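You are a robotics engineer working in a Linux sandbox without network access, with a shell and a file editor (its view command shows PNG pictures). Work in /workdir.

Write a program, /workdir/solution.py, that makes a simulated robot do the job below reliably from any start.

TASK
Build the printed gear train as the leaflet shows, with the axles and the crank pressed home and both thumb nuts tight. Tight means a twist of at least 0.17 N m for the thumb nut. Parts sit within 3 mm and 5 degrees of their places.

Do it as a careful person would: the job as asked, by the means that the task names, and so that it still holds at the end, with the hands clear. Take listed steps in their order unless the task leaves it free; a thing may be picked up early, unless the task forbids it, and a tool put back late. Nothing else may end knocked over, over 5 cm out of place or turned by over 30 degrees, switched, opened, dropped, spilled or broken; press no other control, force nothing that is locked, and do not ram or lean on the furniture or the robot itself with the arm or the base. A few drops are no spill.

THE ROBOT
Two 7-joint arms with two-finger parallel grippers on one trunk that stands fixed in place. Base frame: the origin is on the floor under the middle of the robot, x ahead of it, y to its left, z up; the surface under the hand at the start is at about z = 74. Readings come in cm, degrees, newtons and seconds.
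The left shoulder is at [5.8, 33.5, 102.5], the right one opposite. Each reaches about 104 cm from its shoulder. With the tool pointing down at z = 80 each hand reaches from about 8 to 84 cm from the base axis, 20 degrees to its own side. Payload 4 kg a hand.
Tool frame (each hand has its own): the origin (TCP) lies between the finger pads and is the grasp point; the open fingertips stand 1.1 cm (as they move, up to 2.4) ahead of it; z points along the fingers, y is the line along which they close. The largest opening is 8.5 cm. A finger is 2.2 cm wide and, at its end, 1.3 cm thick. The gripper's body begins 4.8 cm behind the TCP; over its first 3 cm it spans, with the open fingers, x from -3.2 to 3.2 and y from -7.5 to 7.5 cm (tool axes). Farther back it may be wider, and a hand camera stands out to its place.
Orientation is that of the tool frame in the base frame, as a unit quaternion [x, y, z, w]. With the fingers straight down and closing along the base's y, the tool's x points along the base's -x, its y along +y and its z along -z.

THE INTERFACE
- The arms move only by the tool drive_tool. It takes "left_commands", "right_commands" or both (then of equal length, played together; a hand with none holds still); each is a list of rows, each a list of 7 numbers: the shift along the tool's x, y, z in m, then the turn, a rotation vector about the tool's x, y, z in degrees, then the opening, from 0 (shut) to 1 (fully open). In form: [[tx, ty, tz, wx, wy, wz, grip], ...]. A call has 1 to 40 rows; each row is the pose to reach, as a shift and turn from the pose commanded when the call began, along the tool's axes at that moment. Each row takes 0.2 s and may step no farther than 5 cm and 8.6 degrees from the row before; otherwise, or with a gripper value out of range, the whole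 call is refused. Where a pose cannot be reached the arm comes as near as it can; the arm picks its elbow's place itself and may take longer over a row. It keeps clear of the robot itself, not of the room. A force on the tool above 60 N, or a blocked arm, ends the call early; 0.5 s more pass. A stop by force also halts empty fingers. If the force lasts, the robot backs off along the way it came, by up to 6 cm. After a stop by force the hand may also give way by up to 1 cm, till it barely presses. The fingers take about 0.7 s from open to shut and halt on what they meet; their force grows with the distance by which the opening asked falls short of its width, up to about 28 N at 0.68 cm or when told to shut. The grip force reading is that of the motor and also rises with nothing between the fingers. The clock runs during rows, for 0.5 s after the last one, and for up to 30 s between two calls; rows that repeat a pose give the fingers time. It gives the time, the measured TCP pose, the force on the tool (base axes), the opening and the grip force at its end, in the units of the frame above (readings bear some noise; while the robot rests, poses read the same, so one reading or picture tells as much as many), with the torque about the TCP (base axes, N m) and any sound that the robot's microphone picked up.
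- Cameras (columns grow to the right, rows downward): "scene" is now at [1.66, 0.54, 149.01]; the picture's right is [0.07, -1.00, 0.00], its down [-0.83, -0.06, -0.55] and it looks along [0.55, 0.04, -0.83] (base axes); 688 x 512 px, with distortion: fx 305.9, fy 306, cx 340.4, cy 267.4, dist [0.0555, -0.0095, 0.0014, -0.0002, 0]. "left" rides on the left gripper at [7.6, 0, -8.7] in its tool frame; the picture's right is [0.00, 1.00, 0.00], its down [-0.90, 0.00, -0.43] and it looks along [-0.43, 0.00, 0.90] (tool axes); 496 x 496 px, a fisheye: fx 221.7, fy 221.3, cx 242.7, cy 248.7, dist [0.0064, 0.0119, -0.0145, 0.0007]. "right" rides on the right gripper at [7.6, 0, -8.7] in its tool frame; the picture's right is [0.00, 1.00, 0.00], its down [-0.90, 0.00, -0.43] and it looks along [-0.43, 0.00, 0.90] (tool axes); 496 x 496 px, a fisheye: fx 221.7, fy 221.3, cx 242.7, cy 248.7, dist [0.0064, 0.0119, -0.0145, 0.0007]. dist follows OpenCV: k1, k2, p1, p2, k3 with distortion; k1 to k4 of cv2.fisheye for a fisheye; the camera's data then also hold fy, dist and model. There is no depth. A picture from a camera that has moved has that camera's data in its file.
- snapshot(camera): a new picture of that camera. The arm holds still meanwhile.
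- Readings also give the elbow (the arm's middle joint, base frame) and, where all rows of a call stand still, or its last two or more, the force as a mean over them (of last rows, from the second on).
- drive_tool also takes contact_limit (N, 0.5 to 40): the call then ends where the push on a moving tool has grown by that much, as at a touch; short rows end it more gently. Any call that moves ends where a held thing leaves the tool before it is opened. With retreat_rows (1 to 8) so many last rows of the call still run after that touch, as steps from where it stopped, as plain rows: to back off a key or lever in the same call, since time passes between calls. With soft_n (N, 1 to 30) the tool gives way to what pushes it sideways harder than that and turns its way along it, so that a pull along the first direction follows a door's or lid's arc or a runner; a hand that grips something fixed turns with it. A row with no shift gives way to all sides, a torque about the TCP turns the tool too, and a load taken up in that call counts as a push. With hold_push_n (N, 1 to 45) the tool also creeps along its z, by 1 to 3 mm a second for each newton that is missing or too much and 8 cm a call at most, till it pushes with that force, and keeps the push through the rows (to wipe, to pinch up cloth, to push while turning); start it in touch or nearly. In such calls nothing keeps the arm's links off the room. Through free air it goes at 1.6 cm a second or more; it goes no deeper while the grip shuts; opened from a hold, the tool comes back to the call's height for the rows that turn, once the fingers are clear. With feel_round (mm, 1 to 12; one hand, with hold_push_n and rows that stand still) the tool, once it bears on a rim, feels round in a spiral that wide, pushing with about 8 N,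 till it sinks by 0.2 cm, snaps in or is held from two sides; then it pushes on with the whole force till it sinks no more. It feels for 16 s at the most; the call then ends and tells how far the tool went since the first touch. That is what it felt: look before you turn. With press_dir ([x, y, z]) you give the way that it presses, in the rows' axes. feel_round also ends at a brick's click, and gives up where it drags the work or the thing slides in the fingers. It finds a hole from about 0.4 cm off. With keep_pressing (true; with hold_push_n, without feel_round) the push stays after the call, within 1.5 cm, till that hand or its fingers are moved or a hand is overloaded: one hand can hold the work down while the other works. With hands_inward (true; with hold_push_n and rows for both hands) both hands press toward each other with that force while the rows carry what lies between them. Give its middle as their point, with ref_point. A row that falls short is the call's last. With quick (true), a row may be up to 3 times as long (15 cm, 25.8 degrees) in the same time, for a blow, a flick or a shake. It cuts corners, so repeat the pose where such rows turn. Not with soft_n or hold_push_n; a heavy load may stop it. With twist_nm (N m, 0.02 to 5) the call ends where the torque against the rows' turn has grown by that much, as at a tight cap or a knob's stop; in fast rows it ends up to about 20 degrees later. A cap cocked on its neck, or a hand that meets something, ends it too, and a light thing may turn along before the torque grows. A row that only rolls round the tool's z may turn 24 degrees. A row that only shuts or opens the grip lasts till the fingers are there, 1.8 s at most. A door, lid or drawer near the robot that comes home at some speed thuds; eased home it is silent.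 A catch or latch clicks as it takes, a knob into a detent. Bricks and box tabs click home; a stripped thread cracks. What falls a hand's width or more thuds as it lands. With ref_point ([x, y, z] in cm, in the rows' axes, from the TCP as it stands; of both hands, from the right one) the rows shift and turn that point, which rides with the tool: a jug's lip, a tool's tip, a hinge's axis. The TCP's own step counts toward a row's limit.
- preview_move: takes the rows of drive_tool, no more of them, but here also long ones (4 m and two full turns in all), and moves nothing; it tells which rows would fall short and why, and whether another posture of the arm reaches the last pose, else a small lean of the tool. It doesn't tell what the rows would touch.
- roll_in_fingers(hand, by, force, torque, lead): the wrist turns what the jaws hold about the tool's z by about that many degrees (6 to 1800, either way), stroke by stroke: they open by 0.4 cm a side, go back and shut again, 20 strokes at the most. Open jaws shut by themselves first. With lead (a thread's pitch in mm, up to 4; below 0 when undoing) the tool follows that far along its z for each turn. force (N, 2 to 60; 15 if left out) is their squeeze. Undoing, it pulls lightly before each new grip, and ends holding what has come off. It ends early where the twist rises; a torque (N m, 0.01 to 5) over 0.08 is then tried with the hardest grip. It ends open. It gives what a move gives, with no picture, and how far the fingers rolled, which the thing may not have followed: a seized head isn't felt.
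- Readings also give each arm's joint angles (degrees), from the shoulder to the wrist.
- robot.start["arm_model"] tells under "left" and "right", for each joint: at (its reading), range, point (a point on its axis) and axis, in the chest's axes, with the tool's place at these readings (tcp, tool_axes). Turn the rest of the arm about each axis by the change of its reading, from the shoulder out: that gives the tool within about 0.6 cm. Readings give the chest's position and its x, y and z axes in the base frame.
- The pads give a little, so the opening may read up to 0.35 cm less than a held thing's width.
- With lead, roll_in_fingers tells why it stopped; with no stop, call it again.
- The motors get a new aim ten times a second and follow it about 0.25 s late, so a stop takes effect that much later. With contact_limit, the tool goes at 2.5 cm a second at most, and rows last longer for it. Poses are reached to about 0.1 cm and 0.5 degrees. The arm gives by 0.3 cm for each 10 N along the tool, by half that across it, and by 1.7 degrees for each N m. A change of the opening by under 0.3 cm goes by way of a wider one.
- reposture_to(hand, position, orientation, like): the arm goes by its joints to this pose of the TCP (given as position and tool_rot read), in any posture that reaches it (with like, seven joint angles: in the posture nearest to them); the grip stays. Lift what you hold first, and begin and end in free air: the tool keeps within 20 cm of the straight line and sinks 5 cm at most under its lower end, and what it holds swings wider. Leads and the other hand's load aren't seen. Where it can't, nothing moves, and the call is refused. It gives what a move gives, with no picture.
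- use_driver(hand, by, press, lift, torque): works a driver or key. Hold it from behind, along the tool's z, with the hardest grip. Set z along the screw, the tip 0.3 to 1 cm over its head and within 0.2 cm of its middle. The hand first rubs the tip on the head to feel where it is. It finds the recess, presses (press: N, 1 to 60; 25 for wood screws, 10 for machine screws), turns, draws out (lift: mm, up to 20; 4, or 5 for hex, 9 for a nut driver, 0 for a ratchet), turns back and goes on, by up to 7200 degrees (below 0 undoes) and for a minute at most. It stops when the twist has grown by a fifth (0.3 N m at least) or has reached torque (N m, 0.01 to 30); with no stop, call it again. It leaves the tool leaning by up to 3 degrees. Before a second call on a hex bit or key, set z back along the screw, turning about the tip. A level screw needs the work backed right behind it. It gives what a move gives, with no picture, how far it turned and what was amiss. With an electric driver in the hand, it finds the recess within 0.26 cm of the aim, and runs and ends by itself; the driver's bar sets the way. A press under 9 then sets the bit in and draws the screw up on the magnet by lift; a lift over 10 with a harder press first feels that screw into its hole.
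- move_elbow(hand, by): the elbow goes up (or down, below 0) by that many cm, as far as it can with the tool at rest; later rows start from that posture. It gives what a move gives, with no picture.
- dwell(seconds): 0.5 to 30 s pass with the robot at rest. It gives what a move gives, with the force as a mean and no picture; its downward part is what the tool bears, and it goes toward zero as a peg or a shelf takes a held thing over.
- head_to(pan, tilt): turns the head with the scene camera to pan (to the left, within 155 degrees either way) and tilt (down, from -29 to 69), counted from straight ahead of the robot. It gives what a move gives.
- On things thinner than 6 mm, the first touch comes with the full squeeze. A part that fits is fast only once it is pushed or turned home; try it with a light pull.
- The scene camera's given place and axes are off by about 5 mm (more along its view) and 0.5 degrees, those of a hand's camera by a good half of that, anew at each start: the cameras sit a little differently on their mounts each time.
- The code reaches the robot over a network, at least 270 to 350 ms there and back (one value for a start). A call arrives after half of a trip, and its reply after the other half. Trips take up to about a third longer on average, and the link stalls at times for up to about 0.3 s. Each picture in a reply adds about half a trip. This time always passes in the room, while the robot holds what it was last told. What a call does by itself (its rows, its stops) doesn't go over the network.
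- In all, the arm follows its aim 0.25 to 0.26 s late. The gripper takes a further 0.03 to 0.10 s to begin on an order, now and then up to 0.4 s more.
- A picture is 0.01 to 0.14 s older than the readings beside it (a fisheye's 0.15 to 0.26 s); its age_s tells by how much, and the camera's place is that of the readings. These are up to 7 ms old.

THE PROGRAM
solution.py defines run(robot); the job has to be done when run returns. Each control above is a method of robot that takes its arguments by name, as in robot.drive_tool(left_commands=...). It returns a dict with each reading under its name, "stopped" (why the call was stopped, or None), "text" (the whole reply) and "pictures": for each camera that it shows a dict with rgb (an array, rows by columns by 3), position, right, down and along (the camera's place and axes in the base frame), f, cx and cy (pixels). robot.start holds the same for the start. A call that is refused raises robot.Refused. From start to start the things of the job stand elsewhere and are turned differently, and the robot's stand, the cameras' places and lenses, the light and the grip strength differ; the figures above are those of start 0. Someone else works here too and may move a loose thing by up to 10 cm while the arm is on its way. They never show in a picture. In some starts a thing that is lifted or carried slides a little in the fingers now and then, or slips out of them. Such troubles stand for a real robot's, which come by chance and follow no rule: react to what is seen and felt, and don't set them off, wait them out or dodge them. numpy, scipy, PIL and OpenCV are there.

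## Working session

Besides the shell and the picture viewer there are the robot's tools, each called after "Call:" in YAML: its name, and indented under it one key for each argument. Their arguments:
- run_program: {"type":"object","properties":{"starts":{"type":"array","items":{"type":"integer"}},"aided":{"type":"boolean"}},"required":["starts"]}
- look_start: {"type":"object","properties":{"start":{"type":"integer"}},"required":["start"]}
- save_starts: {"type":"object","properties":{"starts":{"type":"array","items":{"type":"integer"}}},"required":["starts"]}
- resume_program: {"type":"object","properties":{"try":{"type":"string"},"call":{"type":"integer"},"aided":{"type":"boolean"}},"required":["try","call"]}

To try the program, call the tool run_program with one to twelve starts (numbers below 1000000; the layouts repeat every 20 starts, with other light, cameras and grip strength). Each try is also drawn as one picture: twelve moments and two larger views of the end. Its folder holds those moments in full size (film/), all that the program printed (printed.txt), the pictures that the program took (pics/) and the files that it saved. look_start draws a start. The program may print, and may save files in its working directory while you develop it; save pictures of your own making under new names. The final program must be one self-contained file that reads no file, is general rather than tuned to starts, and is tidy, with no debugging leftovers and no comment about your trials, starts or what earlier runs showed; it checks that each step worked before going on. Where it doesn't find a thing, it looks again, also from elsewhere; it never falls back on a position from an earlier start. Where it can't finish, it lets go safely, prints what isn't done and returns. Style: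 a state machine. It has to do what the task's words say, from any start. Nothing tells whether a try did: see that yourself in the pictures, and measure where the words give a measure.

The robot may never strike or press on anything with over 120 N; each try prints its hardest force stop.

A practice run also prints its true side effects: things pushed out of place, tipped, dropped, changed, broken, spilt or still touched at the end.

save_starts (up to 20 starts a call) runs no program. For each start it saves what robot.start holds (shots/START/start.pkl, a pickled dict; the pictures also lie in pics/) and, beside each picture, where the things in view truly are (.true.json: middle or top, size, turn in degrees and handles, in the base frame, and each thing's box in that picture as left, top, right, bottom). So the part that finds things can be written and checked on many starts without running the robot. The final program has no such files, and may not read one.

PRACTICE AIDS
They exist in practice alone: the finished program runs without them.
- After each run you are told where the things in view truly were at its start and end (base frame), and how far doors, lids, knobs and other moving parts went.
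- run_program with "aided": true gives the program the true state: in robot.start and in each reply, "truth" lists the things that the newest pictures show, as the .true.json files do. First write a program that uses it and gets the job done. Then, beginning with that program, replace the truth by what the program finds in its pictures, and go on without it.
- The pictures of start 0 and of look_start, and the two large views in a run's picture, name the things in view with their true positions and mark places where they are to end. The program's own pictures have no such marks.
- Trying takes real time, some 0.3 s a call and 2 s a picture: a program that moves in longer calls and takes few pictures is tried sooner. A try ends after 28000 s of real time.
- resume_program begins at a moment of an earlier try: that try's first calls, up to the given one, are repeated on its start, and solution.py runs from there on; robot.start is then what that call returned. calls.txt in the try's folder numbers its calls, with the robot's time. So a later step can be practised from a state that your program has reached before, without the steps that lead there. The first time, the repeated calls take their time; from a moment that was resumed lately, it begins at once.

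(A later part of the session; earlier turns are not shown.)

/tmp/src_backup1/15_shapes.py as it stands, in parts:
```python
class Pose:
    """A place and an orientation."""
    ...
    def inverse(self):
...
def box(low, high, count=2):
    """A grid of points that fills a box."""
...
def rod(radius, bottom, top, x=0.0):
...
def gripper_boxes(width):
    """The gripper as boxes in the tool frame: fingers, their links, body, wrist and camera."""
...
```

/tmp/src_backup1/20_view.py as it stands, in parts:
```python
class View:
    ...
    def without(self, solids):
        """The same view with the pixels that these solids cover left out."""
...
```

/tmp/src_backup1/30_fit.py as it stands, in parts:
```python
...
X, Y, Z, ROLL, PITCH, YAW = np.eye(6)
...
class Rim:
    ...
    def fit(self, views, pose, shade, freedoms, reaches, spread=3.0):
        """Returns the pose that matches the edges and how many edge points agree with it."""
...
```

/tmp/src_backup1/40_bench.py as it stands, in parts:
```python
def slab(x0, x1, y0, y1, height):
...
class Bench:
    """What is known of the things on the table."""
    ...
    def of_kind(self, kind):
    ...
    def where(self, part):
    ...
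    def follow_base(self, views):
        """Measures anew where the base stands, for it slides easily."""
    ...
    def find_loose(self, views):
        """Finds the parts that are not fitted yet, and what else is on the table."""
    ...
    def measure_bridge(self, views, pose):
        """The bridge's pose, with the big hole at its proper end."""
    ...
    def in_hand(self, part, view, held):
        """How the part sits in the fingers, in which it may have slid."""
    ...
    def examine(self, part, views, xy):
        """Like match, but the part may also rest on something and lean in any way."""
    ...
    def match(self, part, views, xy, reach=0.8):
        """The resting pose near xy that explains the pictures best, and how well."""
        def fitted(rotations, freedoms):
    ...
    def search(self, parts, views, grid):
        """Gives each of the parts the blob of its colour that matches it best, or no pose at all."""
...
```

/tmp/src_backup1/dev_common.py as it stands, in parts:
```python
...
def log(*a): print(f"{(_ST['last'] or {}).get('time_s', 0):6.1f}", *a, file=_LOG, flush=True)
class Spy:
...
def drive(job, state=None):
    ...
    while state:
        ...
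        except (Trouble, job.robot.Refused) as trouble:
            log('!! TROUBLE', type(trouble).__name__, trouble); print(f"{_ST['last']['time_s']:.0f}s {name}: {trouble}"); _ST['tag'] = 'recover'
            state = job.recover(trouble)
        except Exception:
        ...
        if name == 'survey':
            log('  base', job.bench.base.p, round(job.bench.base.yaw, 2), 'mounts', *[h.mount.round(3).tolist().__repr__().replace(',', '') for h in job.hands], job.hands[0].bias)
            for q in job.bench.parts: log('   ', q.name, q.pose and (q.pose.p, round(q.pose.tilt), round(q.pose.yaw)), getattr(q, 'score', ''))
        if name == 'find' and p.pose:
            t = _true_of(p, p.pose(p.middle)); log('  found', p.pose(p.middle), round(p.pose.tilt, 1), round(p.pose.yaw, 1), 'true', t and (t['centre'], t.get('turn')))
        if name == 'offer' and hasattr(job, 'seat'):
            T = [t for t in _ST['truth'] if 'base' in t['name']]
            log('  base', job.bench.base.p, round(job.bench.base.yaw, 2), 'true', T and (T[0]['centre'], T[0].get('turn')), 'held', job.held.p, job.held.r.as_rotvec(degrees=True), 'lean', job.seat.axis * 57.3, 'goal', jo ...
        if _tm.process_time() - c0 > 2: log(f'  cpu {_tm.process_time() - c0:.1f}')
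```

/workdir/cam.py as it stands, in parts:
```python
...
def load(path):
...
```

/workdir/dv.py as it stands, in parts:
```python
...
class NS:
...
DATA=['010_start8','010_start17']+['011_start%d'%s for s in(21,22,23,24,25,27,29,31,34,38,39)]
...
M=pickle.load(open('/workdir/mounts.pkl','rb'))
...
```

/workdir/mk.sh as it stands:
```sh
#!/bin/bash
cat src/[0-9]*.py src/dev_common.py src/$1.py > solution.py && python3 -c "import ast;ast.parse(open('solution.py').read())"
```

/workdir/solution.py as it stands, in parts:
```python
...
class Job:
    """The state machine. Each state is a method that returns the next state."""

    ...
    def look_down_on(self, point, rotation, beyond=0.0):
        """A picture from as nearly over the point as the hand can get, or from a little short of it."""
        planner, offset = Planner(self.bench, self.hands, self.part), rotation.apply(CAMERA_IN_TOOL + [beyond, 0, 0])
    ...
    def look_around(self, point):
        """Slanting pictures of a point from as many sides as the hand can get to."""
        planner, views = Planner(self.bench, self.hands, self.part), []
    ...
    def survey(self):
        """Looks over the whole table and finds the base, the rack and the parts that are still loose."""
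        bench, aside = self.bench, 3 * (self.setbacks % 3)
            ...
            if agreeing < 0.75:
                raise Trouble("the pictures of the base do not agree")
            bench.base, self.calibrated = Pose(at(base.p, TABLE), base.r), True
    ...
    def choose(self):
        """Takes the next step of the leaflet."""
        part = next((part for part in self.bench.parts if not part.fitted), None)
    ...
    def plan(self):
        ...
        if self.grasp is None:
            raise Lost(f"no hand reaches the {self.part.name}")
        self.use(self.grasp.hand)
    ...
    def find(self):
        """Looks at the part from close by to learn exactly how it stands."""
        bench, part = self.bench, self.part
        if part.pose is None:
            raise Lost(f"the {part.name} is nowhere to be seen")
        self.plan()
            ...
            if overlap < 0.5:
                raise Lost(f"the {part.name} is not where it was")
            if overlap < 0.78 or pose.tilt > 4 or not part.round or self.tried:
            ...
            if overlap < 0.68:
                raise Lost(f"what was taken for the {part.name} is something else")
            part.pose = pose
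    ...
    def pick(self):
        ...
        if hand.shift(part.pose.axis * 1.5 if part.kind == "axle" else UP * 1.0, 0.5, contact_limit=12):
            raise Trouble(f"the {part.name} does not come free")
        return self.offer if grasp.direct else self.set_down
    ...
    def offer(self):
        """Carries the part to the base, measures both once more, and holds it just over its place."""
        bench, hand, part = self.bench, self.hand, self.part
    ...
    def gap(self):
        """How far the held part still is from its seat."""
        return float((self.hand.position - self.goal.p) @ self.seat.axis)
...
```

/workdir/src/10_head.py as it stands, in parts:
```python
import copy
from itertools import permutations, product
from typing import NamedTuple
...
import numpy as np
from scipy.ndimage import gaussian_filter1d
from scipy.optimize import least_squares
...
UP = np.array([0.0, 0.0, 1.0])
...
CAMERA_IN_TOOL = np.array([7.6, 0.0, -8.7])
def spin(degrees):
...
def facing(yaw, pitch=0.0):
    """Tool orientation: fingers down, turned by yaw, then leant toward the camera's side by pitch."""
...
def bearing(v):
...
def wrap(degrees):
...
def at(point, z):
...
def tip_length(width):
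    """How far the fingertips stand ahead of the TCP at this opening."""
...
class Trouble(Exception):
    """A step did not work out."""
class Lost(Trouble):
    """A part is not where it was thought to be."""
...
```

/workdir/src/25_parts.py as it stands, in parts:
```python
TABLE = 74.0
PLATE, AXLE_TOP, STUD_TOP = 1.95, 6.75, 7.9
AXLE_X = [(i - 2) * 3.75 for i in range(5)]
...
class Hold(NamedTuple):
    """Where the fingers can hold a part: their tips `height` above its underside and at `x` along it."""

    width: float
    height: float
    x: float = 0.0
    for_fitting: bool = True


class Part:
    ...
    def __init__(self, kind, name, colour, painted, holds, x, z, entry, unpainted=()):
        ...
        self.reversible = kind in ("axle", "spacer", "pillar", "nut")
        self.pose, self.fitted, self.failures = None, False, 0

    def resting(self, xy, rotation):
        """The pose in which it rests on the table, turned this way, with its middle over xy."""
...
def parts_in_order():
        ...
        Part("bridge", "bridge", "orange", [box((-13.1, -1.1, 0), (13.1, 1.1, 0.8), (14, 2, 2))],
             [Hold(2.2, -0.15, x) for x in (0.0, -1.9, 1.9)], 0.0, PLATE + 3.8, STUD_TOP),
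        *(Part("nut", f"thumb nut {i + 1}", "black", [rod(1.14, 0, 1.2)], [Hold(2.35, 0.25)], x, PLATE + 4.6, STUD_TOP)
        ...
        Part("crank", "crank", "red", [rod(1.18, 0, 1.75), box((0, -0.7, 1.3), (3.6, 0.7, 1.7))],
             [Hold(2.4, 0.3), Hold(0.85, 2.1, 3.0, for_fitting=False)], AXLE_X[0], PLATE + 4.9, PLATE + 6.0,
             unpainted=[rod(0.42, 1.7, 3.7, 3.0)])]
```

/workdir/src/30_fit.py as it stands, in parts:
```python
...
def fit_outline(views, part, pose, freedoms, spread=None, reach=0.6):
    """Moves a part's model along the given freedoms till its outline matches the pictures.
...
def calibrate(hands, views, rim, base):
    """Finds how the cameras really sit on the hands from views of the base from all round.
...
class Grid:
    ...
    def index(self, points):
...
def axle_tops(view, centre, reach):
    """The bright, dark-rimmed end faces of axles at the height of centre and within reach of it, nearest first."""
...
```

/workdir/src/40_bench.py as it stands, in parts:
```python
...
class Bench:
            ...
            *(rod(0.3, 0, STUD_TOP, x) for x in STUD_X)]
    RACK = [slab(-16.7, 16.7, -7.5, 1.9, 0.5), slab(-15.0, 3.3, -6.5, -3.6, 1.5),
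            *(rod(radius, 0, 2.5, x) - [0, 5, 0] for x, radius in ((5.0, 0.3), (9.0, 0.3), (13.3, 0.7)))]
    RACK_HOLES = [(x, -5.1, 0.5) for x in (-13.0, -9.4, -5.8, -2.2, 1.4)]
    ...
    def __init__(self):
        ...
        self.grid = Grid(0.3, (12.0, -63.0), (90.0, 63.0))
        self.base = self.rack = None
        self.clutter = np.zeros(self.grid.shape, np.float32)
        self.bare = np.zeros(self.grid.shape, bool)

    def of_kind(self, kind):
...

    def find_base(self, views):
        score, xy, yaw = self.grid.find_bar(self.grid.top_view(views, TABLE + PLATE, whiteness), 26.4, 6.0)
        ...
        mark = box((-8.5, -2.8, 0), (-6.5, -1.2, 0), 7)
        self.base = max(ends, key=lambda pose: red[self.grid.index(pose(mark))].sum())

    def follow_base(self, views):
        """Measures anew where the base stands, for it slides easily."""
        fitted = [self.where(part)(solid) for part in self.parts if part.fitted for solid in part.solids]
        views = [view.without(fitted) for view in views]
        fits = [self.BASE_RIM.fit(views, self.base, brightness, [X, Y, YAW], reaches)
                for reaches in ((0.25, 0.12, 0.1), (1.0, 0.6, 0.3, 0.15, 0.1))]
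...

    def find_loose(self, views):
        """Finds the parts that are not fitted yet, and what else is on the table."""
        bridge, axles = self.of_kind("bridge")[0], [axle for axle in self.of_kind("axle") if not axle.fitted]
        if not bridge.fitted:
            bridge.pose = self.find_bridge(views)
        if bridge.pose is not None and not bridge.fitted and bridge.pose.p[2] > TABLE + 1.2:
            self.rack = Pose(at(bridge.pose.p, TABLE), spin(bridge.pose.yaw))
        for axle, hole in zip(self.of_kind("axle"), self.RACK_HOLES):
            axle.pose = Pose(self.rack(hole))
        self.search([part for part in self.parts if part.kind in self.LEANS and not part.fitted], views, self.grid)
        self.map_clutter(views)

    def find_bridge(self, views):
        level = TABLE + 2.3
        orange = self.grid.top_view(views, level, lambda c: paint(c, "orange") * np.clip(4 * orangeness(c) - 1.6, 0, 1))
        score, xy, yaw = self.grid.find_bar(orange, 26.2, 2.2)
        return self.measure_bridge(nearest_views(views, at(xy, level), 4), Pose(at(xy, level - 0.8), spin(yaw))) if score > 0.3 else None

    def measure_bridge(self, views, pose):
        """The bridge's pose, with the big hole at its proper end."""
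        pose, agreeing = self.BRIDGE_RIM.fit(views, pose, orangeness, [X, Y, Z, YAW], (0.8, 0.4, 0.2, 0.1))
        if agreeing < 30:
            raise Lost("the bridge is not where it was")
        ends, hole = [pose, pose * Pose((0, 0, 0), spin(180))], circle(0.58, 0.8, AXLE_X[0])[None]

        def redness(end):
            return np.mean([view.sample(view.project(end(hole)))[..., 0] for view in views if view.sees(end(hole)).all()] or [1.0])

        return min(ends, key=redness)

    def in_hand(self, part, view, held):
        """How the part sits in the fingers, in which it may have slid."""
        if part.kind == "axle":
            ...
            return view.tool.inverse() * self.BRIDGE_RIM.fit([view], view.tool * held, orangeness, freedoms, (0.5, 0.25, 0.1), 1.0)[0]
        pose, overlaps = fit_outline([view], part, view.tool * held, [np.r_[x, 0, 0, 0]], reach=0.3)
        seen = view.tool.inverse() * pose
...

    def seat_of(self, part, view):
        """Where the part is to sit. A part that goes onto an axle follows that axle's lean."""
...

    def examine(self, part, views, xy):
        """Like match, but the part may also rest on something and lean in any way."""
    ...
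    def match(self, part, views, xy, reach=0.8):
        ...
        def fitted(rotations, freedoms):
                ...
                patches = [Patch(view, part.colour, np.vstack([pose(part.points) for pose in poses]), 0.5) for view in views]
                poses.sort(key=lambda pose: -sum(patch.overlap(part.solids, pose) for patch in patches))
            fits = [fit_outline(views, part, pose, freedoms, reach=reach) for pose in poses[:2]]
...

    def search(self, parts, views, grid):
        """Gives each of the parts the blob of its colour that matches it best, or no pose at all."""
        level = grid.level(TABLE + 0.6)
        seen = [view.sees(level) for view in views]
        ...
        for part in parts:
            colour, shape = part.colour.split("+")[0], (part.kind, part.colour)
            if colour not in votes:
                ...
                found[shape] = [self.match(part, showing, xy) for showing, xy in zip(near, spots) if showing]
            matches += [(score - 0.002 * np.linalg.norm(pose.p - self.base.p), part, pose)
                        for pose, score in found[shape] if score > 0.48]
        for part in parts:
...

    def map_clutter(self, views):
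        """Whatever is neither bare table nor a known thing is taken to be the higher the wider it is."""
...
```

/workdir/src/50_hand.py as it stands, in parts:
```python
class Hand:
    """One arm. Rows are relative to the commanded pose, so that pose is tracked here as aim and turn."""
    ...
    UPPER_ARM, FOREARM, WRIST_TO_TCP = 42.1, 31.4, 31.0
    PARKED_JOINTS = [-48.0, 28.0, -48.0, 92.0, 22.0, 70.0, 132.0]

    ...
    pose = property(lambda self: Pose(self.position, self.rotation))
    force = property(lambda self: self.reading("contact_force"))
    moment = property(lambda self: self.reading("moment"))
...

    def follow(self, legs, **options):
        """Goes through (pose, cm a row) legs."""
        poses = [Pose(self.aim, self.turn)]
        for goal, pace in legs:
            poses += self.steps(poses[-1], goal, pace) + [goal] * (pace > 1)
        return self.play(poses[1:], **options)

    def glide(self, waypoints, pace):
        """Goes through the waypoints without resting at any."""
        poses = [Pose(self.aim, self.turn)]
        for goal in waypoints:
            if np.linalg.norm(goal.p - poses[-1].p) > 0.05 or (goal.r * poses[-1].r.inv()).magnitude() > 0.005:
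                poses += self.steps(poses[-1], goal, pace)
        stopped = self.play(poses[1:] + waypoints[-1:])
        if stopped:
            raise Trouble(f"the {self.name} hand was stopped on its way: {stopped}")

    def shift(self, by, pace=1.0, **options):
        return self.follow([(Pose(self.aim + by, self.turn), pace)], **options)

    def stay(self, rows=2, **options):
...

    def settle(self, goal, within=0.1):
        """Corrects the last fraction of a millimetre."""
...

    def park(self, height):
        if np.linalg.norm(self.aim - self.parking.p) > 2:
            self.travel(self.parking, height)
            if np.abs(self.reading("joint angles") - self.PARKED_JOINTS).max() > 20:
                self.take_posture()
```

```bash
cd /workdir && python3 - <<'EOF'
s=open('src/50_hand.py').read()
a=s.index('    def follow(self'); b=s.index('    def settle(self')
s=s[:a]+'''    def follow(self, legs, **options):
        """Goes through (pose, cm a row) legs."""
        poses = [self.commanded]
        for goal, pace in legs:
            poses += self.steps(poses[-1], goal, pace)
        return self.play(poses[1:], **options)

    def travel(self, legs):
        """Like follow, through free air."""
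        stopped = self.follow(legs)
        if stopped:
            raise Trouble(f"the {self.name} hand was stopped on its way: {stopped}")

    def shift(self, by, pace=1.0, **options):
        return self.follow([(Pose(self.aim + by, self.turn), pace)], **options)

    def stay(self, rows=2, **options):
        return self.play([self.commanded] * rows, **options)

'''+s[b:]
a=s.index('    def park(self')
s=s[:a].rstrip()+'\n'
s=s.replace('''    force = property''','''    commanded = property(lambda self: Pose(self.aim, self.turn))
    force = property''')
s=s.replace("[-48.0, 28.0, -48.0, 92.0, 22.0, 70.0, 132.0]","[-50.0, 26.0, -47.0, 95.0, 20.0, 68.0, 133.0]")
open('src/50_hand.py','w').write(s)

s=open('src/25_parts.py').read()
s=s.replace('''    """Where the fingers can hold a part: their tips `height` above its underside and at `x` along it."""
''','''    """Where the fingers can hold a part: their tips `height` above its underside and at `x` along it,
    closing across it within `slack` degrees."""
''').replace('''    x: float = 0.0
''','''    x: float = 0.0
    slack: float = 90.0
''').replace("Hold(2.2, -0.15, x)","Hold(2.2, -0.15, x, slack=1)").replace("Hold(2.4, 0.3),","Hold(2.4, 0.3, slack=16),")
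open('src/25_parts.py','w').write(s)

s=open('src/40_bench.py').read()
s=s.replace("rod(radius, 0, 2.5, x)","rod(radius, 0, 1.9, x)").replace("slab(-15.0, 3.3, -6.5, -3.6, 1.5)","slab(-14.8, 3.2, -6.3, -3.9, 1.5)")
s=s.replace('''        self.base = self.rack = None
''','''        self.base = self.rack = None
        self.stocked = list(self.RACK_HOLES)
        self.dismissed = []
''')
s=s.replace('''        self.base = max(ends, key=lambda pose: red[self.grid.index(pose(mark))].sum())
''','''        if self.parts[0].fitted:
            self.base = min(ends, key=lambda pose: abs(wrap(pose.yaw - self.base.yaw)))
        else:
            self.base = max(ends, key=lambda pose: red[self.grid.index(pose(mark))].sum())
''')
s=s.replace('''        fitted = [self.where(part)(solid) for part in self.parts if part.fitted for solid in part.solids]
        views = [view.without(fitted) for view in views]
''','''        views = [view.without(self.assembly()) for view in views]
''')
s=s.replace('''    def find_base(self''','''    def assembly(self):
        return [self.where(part)(solid) for part in self.parts if part.fitted for solid in part.solids]

    def find_base(self''')
a=s.index('    def find_loose'); b=s.index('    def find_bridge')
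s=s[:a]+'''    def find_loose(self, views):
        """Finds the parts that are not fitted yet, and what else is on the table."""
        loose = [part for part in self.parts if not part.fitted]
        bridge, views = self.of_kind("bridge")[0], [view.without(self.assembly()) for view in views]
        if bridge in loose:
            bridge.pose = self.find_bridge(views)
            if bridge.pose is not None and not bridge.handled:
                self.rack = Pose(at(bridge.pose.p, TABLE), spin(bridge.pose.yaw))
        if self.rack is None:
            raise Trouble("the rack is not in view")
        self.share_axles()
        self.search([part for part in loose if part.kind in self.LEANS], views)
        for kind in ("pillar", "nut"):
            self.share([part for part in self.of_kind(kind) if not part.fitted])
        self.map_clutter(views)

    def share_axles(self):
        """Gives the rack's stocked holes to the axles that are still to be fitted."""
        poses = [Pose(self.rack(hole)) for hole in self.stocked] + [None] * 5
        for axle, pose in zip([axle for axle in self.of_kind("axle") if not axle.fitted], poses):
            axle.pose = pose

    def share(self, twins):
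        """Of parts that are alike, each goes to the seat nearer to it."""
        def length(poses):
            return sum(np.sum((pose.p - self.base(twin.seat.p)) ** 2) for twin, pose in zip(twins, poses))

        if all(twin.pose for twin in twins):
            for twin, pose in zip(twins, min(permutations([twin.pose for twin in twins]), key=length)):
                twin.pose = pose

'''+s[b:]
a=s.index('    def seat_of'); b=s.index('    def examine')
s=s[:a]+'''    def height_on_post(self, part, view):
        """How far above its seat a part sits, or None if it is not on its post."""
        seat = self.base * part.seat
        if part.kind == "bridge":
            pose, agreeing = self.BRIDGE_RIM.fit([view], seat, orangeness, [X, Y, Z, YAW], (0.6, 0.3, 0.1))
            return pose.p[2] - seat.p[2] if agreeing > 20 else None
        posts = [self.base(rod(0.4, part.seat.p[2] + 2 * part.middle[2], AXLE_TOP, x)) for x in AXLE_X]
        view = view.without(posts[1:] if part.entry == AXLE_TOP and part.kind != "pinion" else [])
        fits = [fit_outline([view], part, Pose(seat.p + UP * lift, seat.r), [Z], reach=0.4) for lift in (0, 1.5, 3.5)]
        pose, overlaps = max(fits, key=lambda fit: fit[1][0] - 0.02 * abs(fit[0].p[2] - seat.p[2]))
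        self.last_overlap = overlaps[0]
        return pose.p[2] - seat.p[2] if overlaps[0] > 0.55 else None

'''+s[b:]
s=s.replace("patch.overlap(part.solids, pose)","patch.overlap(part.painted, pose)")
s=s.replace('''    def search(self, parts, views, grid):''','''    def search(self, parts, views):''').replace('''        level = grid.level(TABLE + 0.6)''','''        grid, level = self.grid, self.grid.level(TABLE + 0.6)''')
s=s.replace('''colour, shape = part.colour.split("+")[0], (part.kind, part.colour)''','''colour, shape = part.colour, (part.kind, part.colour)''')
s=s.replace('''            matches += [(score - 0.002 * np.linalg.norm(pose.p - self.base.p), part, pose)
''','''            matches += [(score - self.doubt(part, pose(part.middle)), part, pose)
''')
s=s.replace('''    def map_clutter(self''','''    def doubt(self, part, point):
        """What speaks against a thing at this point being the part: its distance, and earlier closer looks."""
        dismissals = sum(kind == part.kind and np.linalg.norm(place[:2] - point[:2]) < 1.5 for kind, place in self.dismissed)
        return 0.002 * np.linalg.norm(point - self.base.p) + 0.2 * dismissals

    def map_clutter(self''')
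s=s.replace("view.tool * held, [np.r_[x, 0, 0, 0]], reach=0.3)","view.tool * held, [np.r_[x, 0, 0, 0]], reach=0.3)")
open('src/40_bench.py','w').write(s)
s=open('src/25_parts.py').read()
s=s.replace("self.pose, self.fitted, self.failures = None, False, 0","self.pose, self.handled, self.fitted = None, False, False")
open('src/25_parts.py','w').write(s)
s=open('src/10_head.py').read()
s=s.replace("from itertools","from functools import lru_cache\nfrom itertools")
open('src/10_head.py','w').write(s)
EOF
cat > src/60_plan.py <<'EOF'


TRAVEL = TABLE + 12.0
GAP = 1.4
DETOUR = 8.0


@lru_cache(maxsize=None)
def gripper_points(width):
    return np.vstack([box(low, high, np.ceil(np.abs(np.subtract(high, low)) / spacing).astype(int) + 1)
                      for (low, high), spacing in zip(gripper_boxes(width), [0.7, 1.2, 1.5] * 2 + [2.0] * 3)])


def pitch_of(up):
    """How far the tool leans toward its camera's side from a direction given in its own axes."""
    return float(np.degrees(np.arctan2(-up[0], -up[2])))


class Grasp:
    """A way to take a part: with which hand and hold, where the tool goes, and how the part then sits in it.

    Set down with the tool at the pitch `release`, the part ends upright if `rights` and else as it lay."""

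    def __init__(self, hand, part, hold, pose, tool):
        self.hand, self.hold, self.tool = hand, hold, tool
        self.held = tool.inverse() * pose
        self.pitch = pitch_of(self.held.axis)
        self.release = float(np.clip(self.pitch, -75, 45))
        self.tilt_left = abs(self.pitch - self.release)
        self.rights = self.tilt_left < (72 if part.kind == "gear" else 1)
        if not self.rights:
            self.release = pitch_of(tool.r.inv().apply(UP))
        self.direct, self.cost = False, 0.0


class Planner:
    """Chooses grasps, places and ways for one part by the arms' reach and by what stands in the way."""

    def __init__(self, bench, hands, part):
        self.bench, self.hands, self.part = bench, hands, part
        heights = bench.heights(but=[part])
        self.near, self.wide = (cv2.dilate(heights, cv2.getStructuringElement(cv2.MORPH_ELLIPSE, (n, n))) for n in (3, 9))

    def overlap(self, heights, points):
        """How deep the points lie in the things on the table; below 0 where they are clear of them."""
        return float((TABLE + heights[self.bench.grid.index(points)] - points[:, 2]).max())

    def crowding(self, tool, opening):
        """0 where the gripper has room, about 1 where it is close to something, far more where it hits."""
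        points = tool(gripper_points(round(opening, 1))) - 0.05 * UP
        return sum(weight * np.clip(self.overlap(heights, points), 0, 3) for heights, weight in ((self.near, 8), (self.wide, 1)))

    def way(self, hand, goal, held=None):
        """Legs to the goal: up, across and down. A part is carried slowly and no higher than need be."""
        pace, body = 4.5, gripper_points(round(max(hand.opening, hand.width), 1))
        if held:
            pace, body = 2.5, np.vstack([body, held(self.part.points)])
        start = Pose(at(hand.aim, 0), hand.turn)
        poses = [start] + hand.steps(start, Pose(at(goal.p, 0), goal.r), pace)
        need = np.array([self.overlap(self.wide, pose(body)) + 1.2 for pose in poses])
        need = np.clip(maximum_filter1d(need, 3), TABLE if held else TRAVEL, TABLE + 28)
        need[[0, -1]] = np.maximum(need[[0, -1]], [hand.aim[2], goal.p[2]])
        levels = np.minimum(np.maximum.accumulate(need), np.maximum.accumulate(need[::-1])[::-1])
        if not held:
            levels = np.maximum(np.maximum.accumulate(need * (need < need[[0, -1]].max())), levels) if False else levels
        legs = [(Pose(at(pose.p, level), pose.r), pace) for pose, level in zip(poses, levels)]
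        rise, descent = [(legs[0][0], 2.0), legs[0]], [legs[-1], (goal, 2.0)]
        return rise * bool(levels[0] > hand.aim[2] + 0.3) + legs[1:] + descent[int(levels[-1] < goal.p[2] + 0.3):]

    def effort(self, hand, tool, hold):
        """The cost of going down to this pose."""
        strain = max(hand.strain(tool), hand.strain(Pose(at(tool.p, max(TRAVEL, tool.p[2])), tool.r)))
        return strain if np.isinf(strain) else strain + self.crowding(tool, hold.width + GAP)

    def tool_on(self, pose, hold, rotation):
        """Where the tool, turned this way, holds the part without touching the table."""
        pitch, tip = pitch_of(rotation.inv().apply(pose.axis)), tip_length(hold.width)
        if self.part.kind == "gear" and abs(pitch) > 45:
            pad, height = [0, 0, tip - 0.7], 0.4
        else:
            corner = 0.75 * np.clip(pitch / 20, -1, 1)
            pad, height = [corner, 0, tip], hold.height + (1.1 - abs(corner)) * abs(np.sin(np.radians(pitch)))
        tool = Pose(pose([hold.x, 0, height]) - rotation.apply(pad), rotation)
        lowest = tool(box((-1.1, -hold.width / 2 - 1.3, tip), (1.1, hold.width / 2 + 1.3, tip)))[:, 2].min()
        return Pose(tool.p + UP * max(0.0, TABLE + 0.15 - lowest), rotation)

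    @staticmethod
    def orientations(pose):
        """Tool orientations whose fingers close square to the part's axis."""
        if pose.tilt < 30:
            return [pose.r * facing(yaw, pitch) for yaw in range(0, 360, 15) for pitch in (0, -15, 15, -30)]
        yaws = np.arange(0, 360, 30 if pose.tilt > 172 else 180) + bearing(pose.axis)
        return [facing(yaw, pitch) for yaw in yaws for pitch in (0, 16, 28, 40, 47, -20, -46, -65)]

    def grasps(self, pose):
        part, ends = self.part, [pose]
        if part.reversible and pose.tilt > 45:
            ends.append(pose * Pose(2 * part.middle, Rot.from_euler("x", np.pi)))
        holds = part.holds[-1:] if part.kind == "gear" and pose.tilt > 45 else part.holds
        for end, hold in product(ends, holds):
            for rotation in self.orientations(end):
                if abs((end.r.inv() * rotation).apply([0, 1, 0])[0]) > np.sin(np.radians(hold.slack)) + 1e-6:
                    continue
                tool = self.tool_on(end, hold, rotation)
                for hand in self.hands:
                    effort = self.effort(hand, tool, hold)
                    if np.isfinite(effort):
                        grasp = Grasp(hand, part, hold, end, tool)
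                        grasp.cost = effort + abs(hold.x) / 2 + (180 - tool.tilt) / 20 + abs(grasp.release) / 30
                        grasp.cost += grasp.tilt_left / 40 if grasp.rights else DETOUR
                        yield grasp

    def over_seat(self, hand, held):
        """The cost and the tool's pose with the held part on its seat, the fingers closing across the base."""
        part, seat, options = self.part, self.bench.base * self.part.seat, []
        square = spin(-held.inverse().yaw if part.round else 0)
        for turn in (0, 180, 20, -20, 160, 200) if part.round else (0,):
            tool = seat * Pose((0, 0, 0), spin(turn) * square) * held.inverse()
            above = Pose(tool.p + UP * (TABLE + STUD_TOP + 1.4 - seat.p[2]), tool.r)
            options.append((max(hand.strain(tool), hand.strain(above)) + 2 * (turn % 180 > 0), tool))
        return min(options, key=lambda option: option[0])

    def best_grasp(self, pose, tried=()):
        """The best grasp, where possible one from which the part can go straight to its seat."""
        grasps, best = list(self.grasps(pose)), None
        for grasp in grasps:
            grasp.cost += 3 * sum(grasp.hand is old.hand and grasp.hold == old.hold
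                                  and (grasp.tool.r * old.tool.r.inv()).magnitude() < 0.4 for old in tried)
        for grasp in sorted(grasps, key=lambda grasp: grasp.cost):
            if best and grasp.cost > best.cost:
                break
            square = grasp.hold.for_fitting and pose.tilt < 4 and (abs(grasp.pitch) < 1 or self.part.kind == "bridge")
            fitting = self.over_seat(grasp.hand, grasp.held)[0] if square else np.inf
            grasp.direct = bool(np.isfinite(fitting))
            grasp.cost += fitting if grasp.direct else DETOUR
            best = grasp if best is None or grasp.cost < best.cost else best
        return best

    def rest_for(self, grasp, held):
        """A free place where the held part can be set down so that it can be taken again in a better way."""
        bench, part, grid, hand = self.bench, self.part, self.bench.grid, grasp.hand
        free = bench.bare & (self.near == 0)
        room = cv2.distanceTransform(free.astype(np.uint8), cv2.DIST_L2, 3)[::7, ::7] * grid.cell
        places, seat = grid.xy[::7, ::7], bench.base(part.seat.p)
        cost = (np.linalg.norm(places - hand.aim[:2], axis=-1) + np.linalg.norm(places - seat[:2], axis=-1)) / 30
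        cost += 0.5 * (7 - np.minimum(room - 0.5 * min(part.radius, 3), 7))
        usable = (room > 3) & (np.abs(places[..., 0] - bench.base.p[0] - 8) < 20)
        best = (np.inf, None)
        for xy, price in sorted(zip(places[usable], cost[usable]), key=lambda option: option[1])[:60]:
            if price + 3 + DETOUR * (not grasp.rights) > best[0]:
                break
            poses = [part.resting(xy, facing(yaw, grasp.release) * held.r) for yaw in range(0, 360, 30)]
            efforts = [self.effort(hand, pose * held.inverse(), grasp.hold)
                       + 20 * (self.overlap(self.wide, pose(part.points)) > 0.1) for pose in poses]
            for effort, pose in sorted(zip(efforts, poses), key=lambda option: option[0])[:1 if part.round and grasp.rights else 5]:
                after = part.resting(xy, spin(pose.yaw)) if grasp.rights else pose
                again = self.best_grasp(after) if effort < 6 else None
                if again and (again.direct if grasp.rights else again.rights):
                    best = min(best, (price + effort + again.cost, pose), key=lambda option: option[0])
        if best[1] is None:
            raise Trouble(f"there is no free place for the {part.name}")
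        return best[1]
EOF
python3 - <<'EOF'
s=open('/workdir/src/60_plan.py').read()
s=s.replace('''        if not held:
            levels = np.maximum(np.maximum.accumulate(need * (need < need[[0, -1]].max())), levels) if False else levels
''','')
open('/workdir/src/60_plan.py','w').write(s)
s=open('/workdir/src/10_head.py').read()
s=s.replace("import gaussian_filter1d","import gaussian_filter1d, maximum_filter1d")
open('/workdir/src/10_head.py','w').write(s)
EOF
cat > src/70_job.py <<'EOF'


NUT_TORQUE = 0.25


class Job:
    """The state machine. Each state is a method that returns the next state."""

    def __init__(self, robot):
        self.robot, self.bench = robot, Bench()
        self.hands = [Hand(robot, "left"), Hand(robot, "right")]
        self.hand, self.calibrated = self.hands[0], False
        self.part = self.grasp = self.held = self.trouble = None
        self.tried, self.setbacks, self.surveys = [], 0, 0

    def run(self):
        state = self.prepare
        while state:
            try:
                state = state()
            except (Trouble, self.robot.Refused) as trouble:
                state = self.note(trouble)

    def note(self, trouble):
        print(f"Setback: {trouble}.")
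        self.trouble, self.setbacks = trouble, self.setbacks + 1
        return self.recover if self.setbacks <= 10 else self.give_up

    # Moving and looking

    def planner(self):
        return Planner(self.bench, self.hands, self.part)

    def go(self, goal):
        self.hand.travel(self.planner().way(self.hand, goal, self.held if self.hand.holding else None))

    def rise(self, level=TRAVEL):
        if self.hand.aim[2] < level - 0.3:
            self.hand.shift(UP * (level - self.hand.aim[2]), 1.5)

    def park(self, hand):
        self.hand = hand
        if np.linalg.norm(hand.aim - hand.parking.p) > 2:
            self.go(hand.parking)
            if np.abs(hand.reading("joint angles") - hand.PARKED_JOINTS).max() > 20:
                hand.take_posture()

    def use(self, hand):
        self.park(self.hands[1 - self.hands.index(hand)])
        self.hand = hand

    def look_from(self, poses):
        """A picture from the first of the poses that the hand can get to, in a list; empty if there is none."""
        hand, planner = self.hand, self.planner()
        for pose in poses:
            if hand.strain(pose) + 9 * planner.crowding(pose, hand.opening) < 9:
                try:
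                    self.go(pose)
                except OutOfReach:
                    hand.adopt()
                return [hand.look()]
        return []

    def look_down_on(self, point, beyond=0.0):
        """A picture from as nearly over the point as the hand can get, or from a little short of it."""
        rotation = self.grasp.tool.r
        upright = facing(self.hand.split(rotation)[1])
        poses = [Pose(at(point - share * r.apply(CAMERA_IN_TOOL + [beyond, 0, 0]), TRAVEL + lift), r)
                 for lift in (0, 5) for share in (1, 0.7, 0.4, 0) for r in (upright, rotation)]
        views = self.look_from(poses)
        if not views:
            raise Lost(f"the {self.part.name} cannot be looked at")
        return views

    def look_around(self, point):
        """Slanting pictures of a point from as many sides as the hand can get to."""
        hand, views = self.hand, []
        yaws = hand.side * np.arange(10, 290, 90)
        for yaw in yaws if hand.side * hand.split(hand.turn)[1] < 145 else yaws[::-1]:
            rotations = [facing(yaw, pitch) for pitch in (15, 0, -15)]
            views += self.look_from(Pose(at(point + r.apply([2, 0, -7]), TRAVEL), r) for r in rotations)
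        return views

    def look_with_both(self, poses_of):
        views = []
        for hand in sorted(self.hands, key=lambda hand: hand is not self.hand):
            self.use(hand)
            hand.opening = hand.FULL_OPENING
            for pose in poses_of(hand):
                views += self.look_from([pose])
        return views

    def plan(self):
        self.grasp = self.planner().best_grasp(self.part.pose, self.tried)
        if self.grasp is None:
            raise Lost(f"no hand reaches the {self.part.name}")
        self.use(self.grasp.hand)
        self.hand.opening = self.grasp.hold.width + GAP

    def hover(self):
        """Holds the open fingers just over the part."""
        tool, part = self.grasp.tool, self.part
        clearance = part.pose(part.points)[:, 2].max() + 1.2 - tool(gripper_points(round(self.hand.opening, 1)))[:, 2].min()
        pose = Pose(tool.p + UP * clearance, tool.r)
        if np.linalg.norm(pose.p - self.hand.aim) > 0.5 or (pose.r * self.hand.turn.inv()).magnitude() > 0.05:
            self.go(pose)
        return pose

    def close_on(self, tool):
        """Lowers the open fingers to this pose and grips the part."""
        hand, width = self.hand, self.grasp.hold.width
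        stopped = hand.follow([(Pose(tool.p + 0.5 * UP, tool.r), 0.5), (tool, 0.2)], contact_limit=4)
        if stopped and hand.position[2] > tool.p[2] + 0.3:
            raise Lost(f"the fingers met something beside the {self.part.name}")
        hand.set_opening(0)
        if abs(hand.width - width) > 0.35:
            raise Lost(f"the fingers did not close on the {self.part.name}")
        hand.holding = self.part.handled = True

    def let_go(self):
        self.hand.set_opening(self.grasp.hold.width + 1.1)
        self.rise(TRAVEL + 2.5 * (self.part.kind == "crank"))

    def raised(self, by, turn=0.0, aside=(0, 0)):
        """The tool's pose with the part so far above its seat, turned about its axis and shifted aside."""
        seat = self.bench.base * self.part.seat
        return seat * Pose(at(aside, by), spin(turn)) * seat.inverse() * self.goal

    def gap(self):
        """How far the held part still is from its seat."""
        return float(self.hand.position[2] - self.goal.p[2])

    def mouth(self):
        """How far the part is from its seat when it meets its post."""
        return self.part.entry - self.part.seat.p[2]

    def stir(self, top, bottom, radius, turn=0.0):
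        """Lowers the part a little in a widening spiral, so that posts find their holes."""
        share, angle = np.arange(1, 41) / 40, np.arange(40) * np.pi / 4
        width = np.minimum(np.minimum(1.0, 1.15 * share), 8 * (1 - share))
        self.hand.play([self.raised(top + (bottom - top) * t, turn * w * np.sin(0.37 * a), radius * w * np.array([np.cos(a), np.sin(a)]))
                        for t, a, w in zip(share, angle, width)])

    # Finding and taking

    def prepare(self):
        for hand in self.hands:
            hand.take_posture()
        return self.survey

    def survey(self):
        """Looks over the whole table and finds the base, the rack and the parts that are still loose."""
        bench, aside = self.bench, (0, 5, -5)[self.surveys % 3]
        self.surveys += 1

        def row(hand, x):
            return [Pose((x, hand.side * (y - aside), 96), facing(hand.side * 20, 8)) for y in (35, 12)]

        def round_base(hand):
            turns = [(hand.side * yaw, pitch) for yaw, pitch in ((20, 22), (20, 0), (110, 0), (200, 0), (200, -22))]
            return [Pose(at(bench.base.p + facing(yaw).apply([0.3 * pitch, 0, 0]) - facing(yaw, pitch).apply(CAMERA_IN_TOOL), 89),
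                         facing(yaw, pitch)) for yaw, pitch in (turns[1::2] if self.calibrated else turns)]

        views = self.look_with_both(lambda hand: row(hand, 45))
        bench.find_base(views)
        views += self.look_with_both(lambda hand: row(hand, min(bench.base.p[0] + 21, 68)) + round_base(hand))
        if not self.calibrated:
            base, agreeing = calibrate(self.hands, views, bench.BASE_RIM, bench.base)
            if agreeing < 0.75:
                raise Lost("the pictures of the base do not agree")
            bench.base, self.calibrated = Pose(at(base.p, TABLE), base.r), True
        bench.follow_base(views)
        bench.find_loose(views)
        return self.choose

    def choose(self):
        """Takes the next step of the leaflet."""
        part = next((part for part in self.bench.parts if not part.fitted), None)
        if part is None:
            return self.finish
        if part is not self.part:
            self.part, self.tried, self.setbacks = part, [], 0
        if part.pose is None:
            raise Lost(f"the {part.name} is nowhere to be seen")
        return self.find

    def find(self):
        """Looks at the part from close by to learn exactly how it stands."""
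        self.plan()
        return {"axle": self.find_axle, "bridge": self.find_bridge}.get(self.part.kind, self.find_painted)

    def find_axle(self):
        bench, part = self.bench, self.part
        top = part.pose(2 * part.middle)
        tops = axle_tops(self.look_down_on(top, 1.5)[0], top, 1.5)
        if not tops:
            raise Lost(f"{part.name} is not where it was")
        part.pose = Pose(tops[0] - 2 * part.middle)
        return self.pick

    def find_bridge(self):
        part = self.part
        views = self.look_down_on(part.pose([4, 0, 0])) + self.look_down_on(part.pose([AXLE_X[0], 0, 0]))
        part.pose = self.bench.measure_bridge(views, part.pose)
        return self.pick

    def find_painted(self):
        bench, part = self.bench, self.part
        views = self.look_down_on(part.pose(part.middle))
        pose, overlap = bench.match(part, views, part.pose(part.middle))
        if overlap < 0.5:
            raise Lost(f"the {part.name} is not where it was")
        part.pose = pose
        if overlap > 0.75 and pose.tilt < 4 and not self.tried:
            self.plan()
            self.hover()
            views.append(self.hand.look())
            sliding = [X, Y] if part.round else [X, Y, YAW]
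            free, overlaps = fit_outline(views, part, pose, sliding + [Z], reach=0.3)
            if min(overlaps) > 0.75 and abs(free.p[2] - TABLE) < 0.25:
                part.pose = fit_outline(views, part, pose, sliding, reach=0.2)[0]
                return self.pick
            if overlaps[1] < 0.3:
                raise Lost(f"the {part.name} has moved")
        part.pose, overlap = bench.examine(part, views + self.look_around(pose(part.middle)), pose(part.middle))
        if overlap < 0.68:
            bench.dismissed.append((part.kind, pose(part.middle)))
            raise Lost(f"what was taken for the {part.name} is something else")
        return self.pick

    def pick(self):
        self.plan()
        hand, part, grasp = self.hand, self.part, self.grasp
        self.tried.append(grasp)
        hand.settle(self.hover(), 0.13)
        self.close_on(grasp.tool)
        self.held = hand.pose.inverse() * grasp.tool * grasp.held
        self.held = Pose(self.held.p * [1, 0, 1] + grasp.held.p * [0, 1, 0], grasp.held.r)
        if hand.shift(UP * 1.3, 0.5, contact_limit=12):
            raise Lost(f"the {part.name} does not come free")
        return self.offer if grasp.direct else self.set_down

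    def set_down(self):
        """Stands the part on a free place, from where it can be taken in a better way."""
        hand, part = self.hand, self.part
        pose = self.planner().rest_for(self.grasp, self.held)
        tool = pose * self.held.inverse()
        self.go(Pose(tool.p + UP, tool.r))
        hand.follow([(Pose(tool.p - 0.8 * UP, tool.r), 0.1)], contact_limit=2)
        place = hand.pose(self.held(part.middle))
        part.pose, self.tried = part.resting(place, spin(pose.yaw) if self.grasp.rights else pose.r), []
        self.let_go()
        return self.find

    # Fitting

    def offer(self):
        """Carries the part to the base, measures both once more, and holds it just over its place."""
        bench, hand, part = self.bench, self.hand, self.part
        self.goal = self.planner().over_seat(hand, self.held)[1]
        self.go(self.raised(self.mouth() + 1.3))
        view = hand.look()
        self.held = bench.in_hand(part, view, self.held)
        bench.follow_base([view.without([(view.tool * self.held)(solid) for solid in part.solids])])
        self.goal = self.planner().over_seat(hand, self.held)[1]
        hand.follow([(self.raised(self.mouth() + 0.5), 0.5)])
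        hand.settle(self.raised(self.mouth() + 0.5))
        return self.lay_bridge if part.kind == "bridge" else self.enter

    def enter(self):
        """Lowers the part onto its post or into its hole, feeling for the way if it lands on the rim."""
        hand, part, mouth = self.hand, self.part, self.mouth()
        pressed = part.kind in ("axle", "crank")
        hand.follow([(self.raised(mouth - 0.45), 0.1)], contact_limit=2.5)
        if pressed or self.gap() > mouth - 0.33:
            hand.stay(4, hold_push_n=17 if pressed else 5 if part.kind == "nut" else 7, feel_round=4)
        if self.gap() > mouth - 0.33:
            raise Trouble(f"the {part.name} does not go in")
        if pressed:
            return self.check if hand.snapped and self.gap() < 0.3 else self.press
        return self.screw if part.kind == "nut" else self.lower

    def lower(self):
        """Slides the part down its post. A gear that lands on teeth is lifted and turned a little."""
        hand, turn = self.hand, 0.0
        for next_turn in (4.5, 9.0, -4.5, 2.2, -6.7, 6.7, -2.2, 0.0):
            if self.gap() > 0.12:
                legs = [(self.raised(level, turn), pace) for level, pace in ((1.3, 0.35), (-0.2, 0.13)) if level < self.gap()]
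                hand.follow(legs, contact_limit=3.5)
            if self.gap() < 0.35:
                break
            if self.part.kind == "gear" and self.gap() < 1.2:
                hand.follow([(self.raised(1.2, turn), 0.3), (self.raised(1.2, next_turn), 0.3)])
                turn = next_turn
            else:
                self.stir(self.gap() - 0.1, self.gap() - 0.3, 0.12)
        return self.check

    def lay_bridge(self):
        """Works the bridge over the studs and the pinion, and then over the axles."""
        hand, mouth = self.hand, self.mouth()
        hand.follow([(self.raised(mouth - 0.4), 0.05)], contact_limit=2)
        level = min(self.gap(), mouth + 0.15)
        for attempt in range(4):
            self.stir(level - 0.1 - 0.05 * attempt, level - 0.3 - 0.05 * attempt, 0.2 + 0.06 * attempt, 0.3 * attempt)
            hand.follow([(self.raised(level - 0.5), 0.05)])
            hand.stay(3)
            if np.linalg.norm(hand.moment[:2]) < 0.12 and hand.force[2] < 1.5:
                break
        for attempt in range(4):
            hand.follow([(self.raised(-0.2), 0.08)], contact_limit=3)
            if self.gap() < 0.42:
                return self.check
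            self.stir(self.gap() - 0.15 - 0.1 * attempt, self.gap() - 0.35 - 0.12 * attempt, 0.2 + 0.03 * attempt)
        raise Trouble("the bridge does not go down over the axles")

    def press(self):
        """Presses a part that has entered home with the closed fingertips."""
        hand, part = self.hand, self.part
        top = self.bench.base(part.seat.p + UP * part.painted[0][:, 2].max()) + UP * tip_length(0)
        self.let_go()
        hand.opening = 0
        hand.follow([(Pose(top + 1.8 * UP, hand.turn), 0.6)])
        hand.follow([(Pose(top - 0.3 * UP, hand.turn), 0.15)], contact_limit=3)
        hand.stay(8, hold_push_n=30)
        short = hand.position[2] - top[2]
        self.rise(TRAVEL + 2.5)
        if short > 0.2:
            raise Trouble(f"the {part.name} does not go home")
        return self.check

    def screw(self):
        """Runs the thumb nut down its stud till it bears."""
        for _ in range(7):
            stopped = self.hand.roll(1800, NUT_TORQUE)
            if stopped and "torque" in stopped:
                return self.tighten
            if stopped:
                raise Lost(f"the {self.part.name} does not run down: {stopped}")
        raise Trouble(f"the {self.part.name} does not come tight")

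    def tighten(self):
        return self.check

    def check(self):
        """Lets go and looks whether the part sits on its seat."""
        bench, part = self.bench, self.part
        self.let_go()
        if part.kind == "axle":
            bench.stocked = bench.stocked[1:]
        else:
            view = self.hand.look()
            bench.follow_base([view.without([(bench.base * part.seat)(solid) for solid in part.solids])])
            self.height = bench.height_on_post(part, view)
        part.fitted = True
        return self.choose

    # Setbacks and the end

    def recover(self):
        """Draws the hand back and decides where to go on."""
        hand = self.hand
        if hand.holding and not isinstance(self.trouble, Lost):
            hand.follow([(Pose(at(hand.aim, max(hand.aim[2], self.goal.p[2] + self.mouth() + 1.3)), hand.turn), 0.4)], contact_limit=10)
            return self.offer if self.setbacks % 3 else self.set_down
        hand.set_opening(max(hand.width, self.grasp.hold.width if self.grasp else 0) + 1.1)
        self.rise()
        return self.survey

    def give_up(self):
        print("Not done:", ", ".join(part.name for part in self.bench.parts if not part.fitted))

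    def finish(self):
        for hand in sorted(self.hands, key=lambda hand: hand is not self.hand):
            self.park(hand)
        print("The gear train is built.")


def run(robot):
    Job(robot).run()
EOF
cat > t8.py <<'EOF'
from dv import *
import time,os
for run in (sys.argv[1:] or DATA):
    f=f'/tmp/bench_{run}.pkl'
    if os.path.exists(f): st=pickle.load(open(f,'rb')); B=Bench(); B.base,B.rack,B.clutter,B.bare=[Pose(*x) if isinstance(x,tuple) else x for x in st[:4]]; [setattr(p,'pose',q and Pose(*q)) for p,q in zip(B.parts,st[4])]
    else:
        V=views(run,M[run],lambda i,p:p['tag'] in('survey','calib')); V=[v for v in V if v]
        B=Bench(); B.find_base(V); B.follow_base(V); B.find_loose(V)
        pickle.dump([(B.base.p,B.base.r),(B.rack.p,B.rack.r),B.clutter,B.bare,[p.pose and (p.pose.p,p.pose.r) for p in B.parts]],open(f,'wb'))
    rb=NS(start=pickle.load(open('shots/0/start.pkl','rb'))); H=[Hand(rb,'left'),Hand(rb,'right')]; out=[]; t0=time.time()
    for p in B.parts:
        if p.pose is None: out.append(p.name+' UNSEEN'); p.fitted=True; continue
        if p.name=='green spacer': p.pose=p.resting(p.pose(p.middle),spin(0))
        pl=Planner(B,H,p); g=pl.best_grasp(p.pose)
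        if g is None: out.append(p.name+' NONE')
        elif not g.direct or g.cost>4:
            s=f"{p.name} {p.pose.p[:2].round()} {g.hand.name[0]} y{g.hand.split(g.tool.r)[1]:.0f} p{g.pitch:.0f} x{g.hold.x} c{g.cost:.1f} cr{pl.crowding(g.tool,g.hold.width+GAP):.1f}"
            if not g.direct:
                g.hand.aim=g.tool.p
                try: r=pl.rest_for(g,g.held); s+=f" -> {r.p[:2].round()} t{r.tilt:.0f} y{g.hand.split((r*g.held.inverse()).r)[1]:.0f}"
                except Trouble as e: s+=' NOREST'
            out.append(s)
        p.fitted=True
    print(run[9:],B.base.p[:2].round(),f'{time.time()-t0:.0f}s',' | '.join(out),flush=True)
EOF
rm -f /tmp/bench_*; timeout 570 python3 t8.py
```

```text
8 [46. -4.] 8s crank [55.  4.] l y83 p-0 x3.0 c9.5 cr0.0 -> [56. 17.] t0 y90
17 [30. -2.] 5s yellow gear [ 27. -33.] r y-165 p15 x0.0 c10.6 cr0.0 -> [ 29. -23.] t0 y-120 | pillar 1 [ 36. -19.] r y-181 p-74 x0.0 c12.4 cr0.2 -> [ 29. -23.] t0 y-30
21 [35.  8.] 5s pinion [30. 33.] l y135 p15 x0.0 c9.7 cr0.0 -> [58. 31.] t0 y90
22 [41. -8.] 3s 
23 [36.  9.] 6s crank [ 47. -27.] r y-89 p-0 x3.0 c9.5 cr0.0 -> [ 56. -23.] t0 y-90
24 [37. 19.] 6s pillar 1 [ 54. -12.] l y91 p44 x0.0 c13.2 cr0.9 -> [ 41. -19.] t0 y30
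25 [43.  6.] 6s 
27 [48.  1.] 8s thumb nut 1 [71. -3.] r y-135 p-15 x0.0 c9.7 cr0.0 -> [41. 23.] t0 y-60
29 [37. -1.] 6s crank [48. -5.] r y-246 p-0 x0.0 c4.2 cr2.1
31 [36. -7.] 9s blue gear [ 30. -36.] r y-150 p15 x0.0 c9.8 cr0.0 -> [ 50. -36.] t0 y-90 | crank [45.  0.] r y-77 p-0 x3.0 c9.5 cr0.0 -> [46. 19.] t0 y-60
34 [47. -1.] 7s 
38 [47.  0.] 8s pillar 1 [73. -3.] r y-165 p-15 x0.0 c11.0 cr0.7 -> [ 62. -27.] t0 y-90 | crank [ 77. -27.] r y-142 p-15 x0.0 c9.7 cr0.0 -> [ 67. -27.] t0 y-90
39 [53. -1.] 7s pillar 1 [ 65. -18.] r y-91 p-74 x0.0 c11.7 cr0.2 -> [ 54. -29.] t0 y-240
```

```bash
cd /workdir && python3 - <<'EOF'
s=open('src/dev_common.py').read()
s=s.replace("""print(f"{_ST['last']['time_s']:.0f}s {name}: {trouble}"); _ST['tag'] = 'recover'
            state = job.recover(trouble)""","""print(f"{_ST['last']['time_s']:.0f}s {name}", end=' '); _ST['tag'] = 'recover'
            state = job.note(trouble)
            if job.surveys > 5 or _ST['last']['time_s'] > 2400: state = job.give_up""")
s=s.replace("if name == 'find' and p.pose:","if name.startswith('find_') and p.pose:")
s=s.replace("if name == 'offer' and hasattr(job, 'seat'):","if name == 'check': log('  CHECK', p.name, getattr(job, 'height', ''), getattr(job.bench, 'last_overlap', ''))\n        if name in ('enter', 'lower', 'lay_bridge'): log('  GAP', name, p.name, round(job.gap(), 2))\n        if name == 'pick' and job.grasp: log('  grasp', job.grasp.hand.name, job.grasp.hold, round(job.grasp.pitch), job.grasp.direct, round(job.grasp.cost, 1))\n        if name == 'offer':")
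s=s.replace("'lean', job.seat.axis * 57.3, ","")
s=s.replace("""('  base', job.bench.base.p, round(job.bench.base.yaw, 2), 'mounts'""","""('  base', job.bench.base and (job.bench.base.p, round(job.bench.base.yaw, 2)), 'mounts'""")
s=s.replace("T[0].get('turn')","T[0].get('yaw')").replace("t.get('turn')","t.get('tilt')")
open('src/dev_common.py','w').write(s)
EOF
cat > src/dev_run.py <<'EOF'
class J(Job):
    def tighten(self):
        hand = self.hand
        hand.set_opening(0); hand.stay(3); log('TW shut', hand.moment, hand.split(hand.rotation)[1])
        for nm in (0.2, 0.28) if self.part.name[-1] == '1' else (0.2,):
            st = hand.play([Pose(hand.aim, spin(-0.4 * k) * hand.turn) for k in range(1, 21)], twist_nm=nm)
            m = hand.moment; hand.stay(3); log('TW', nm, st, m, hand.moment, round(hand.split(hand.rotation)[1], 2))
            hand.play([Pose(hand.aim, spin(0.4) * hand.turn)] * 3); log('TW back', hand.moment, round(hand.split(hand.rotation)[1], 2))
        return self.check
    def enter(self):
        nxt = Job.enter(self)
        return self.press if self.part.kind == 'crank' and nxt == self.check else nxt
def run(robot):
    drive(J(Spy(robot)))
EOF
./mk.sh dev_run; python3 -m pyflakes solution.py 2>/dev/null | head
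```

```text
(no output)
```

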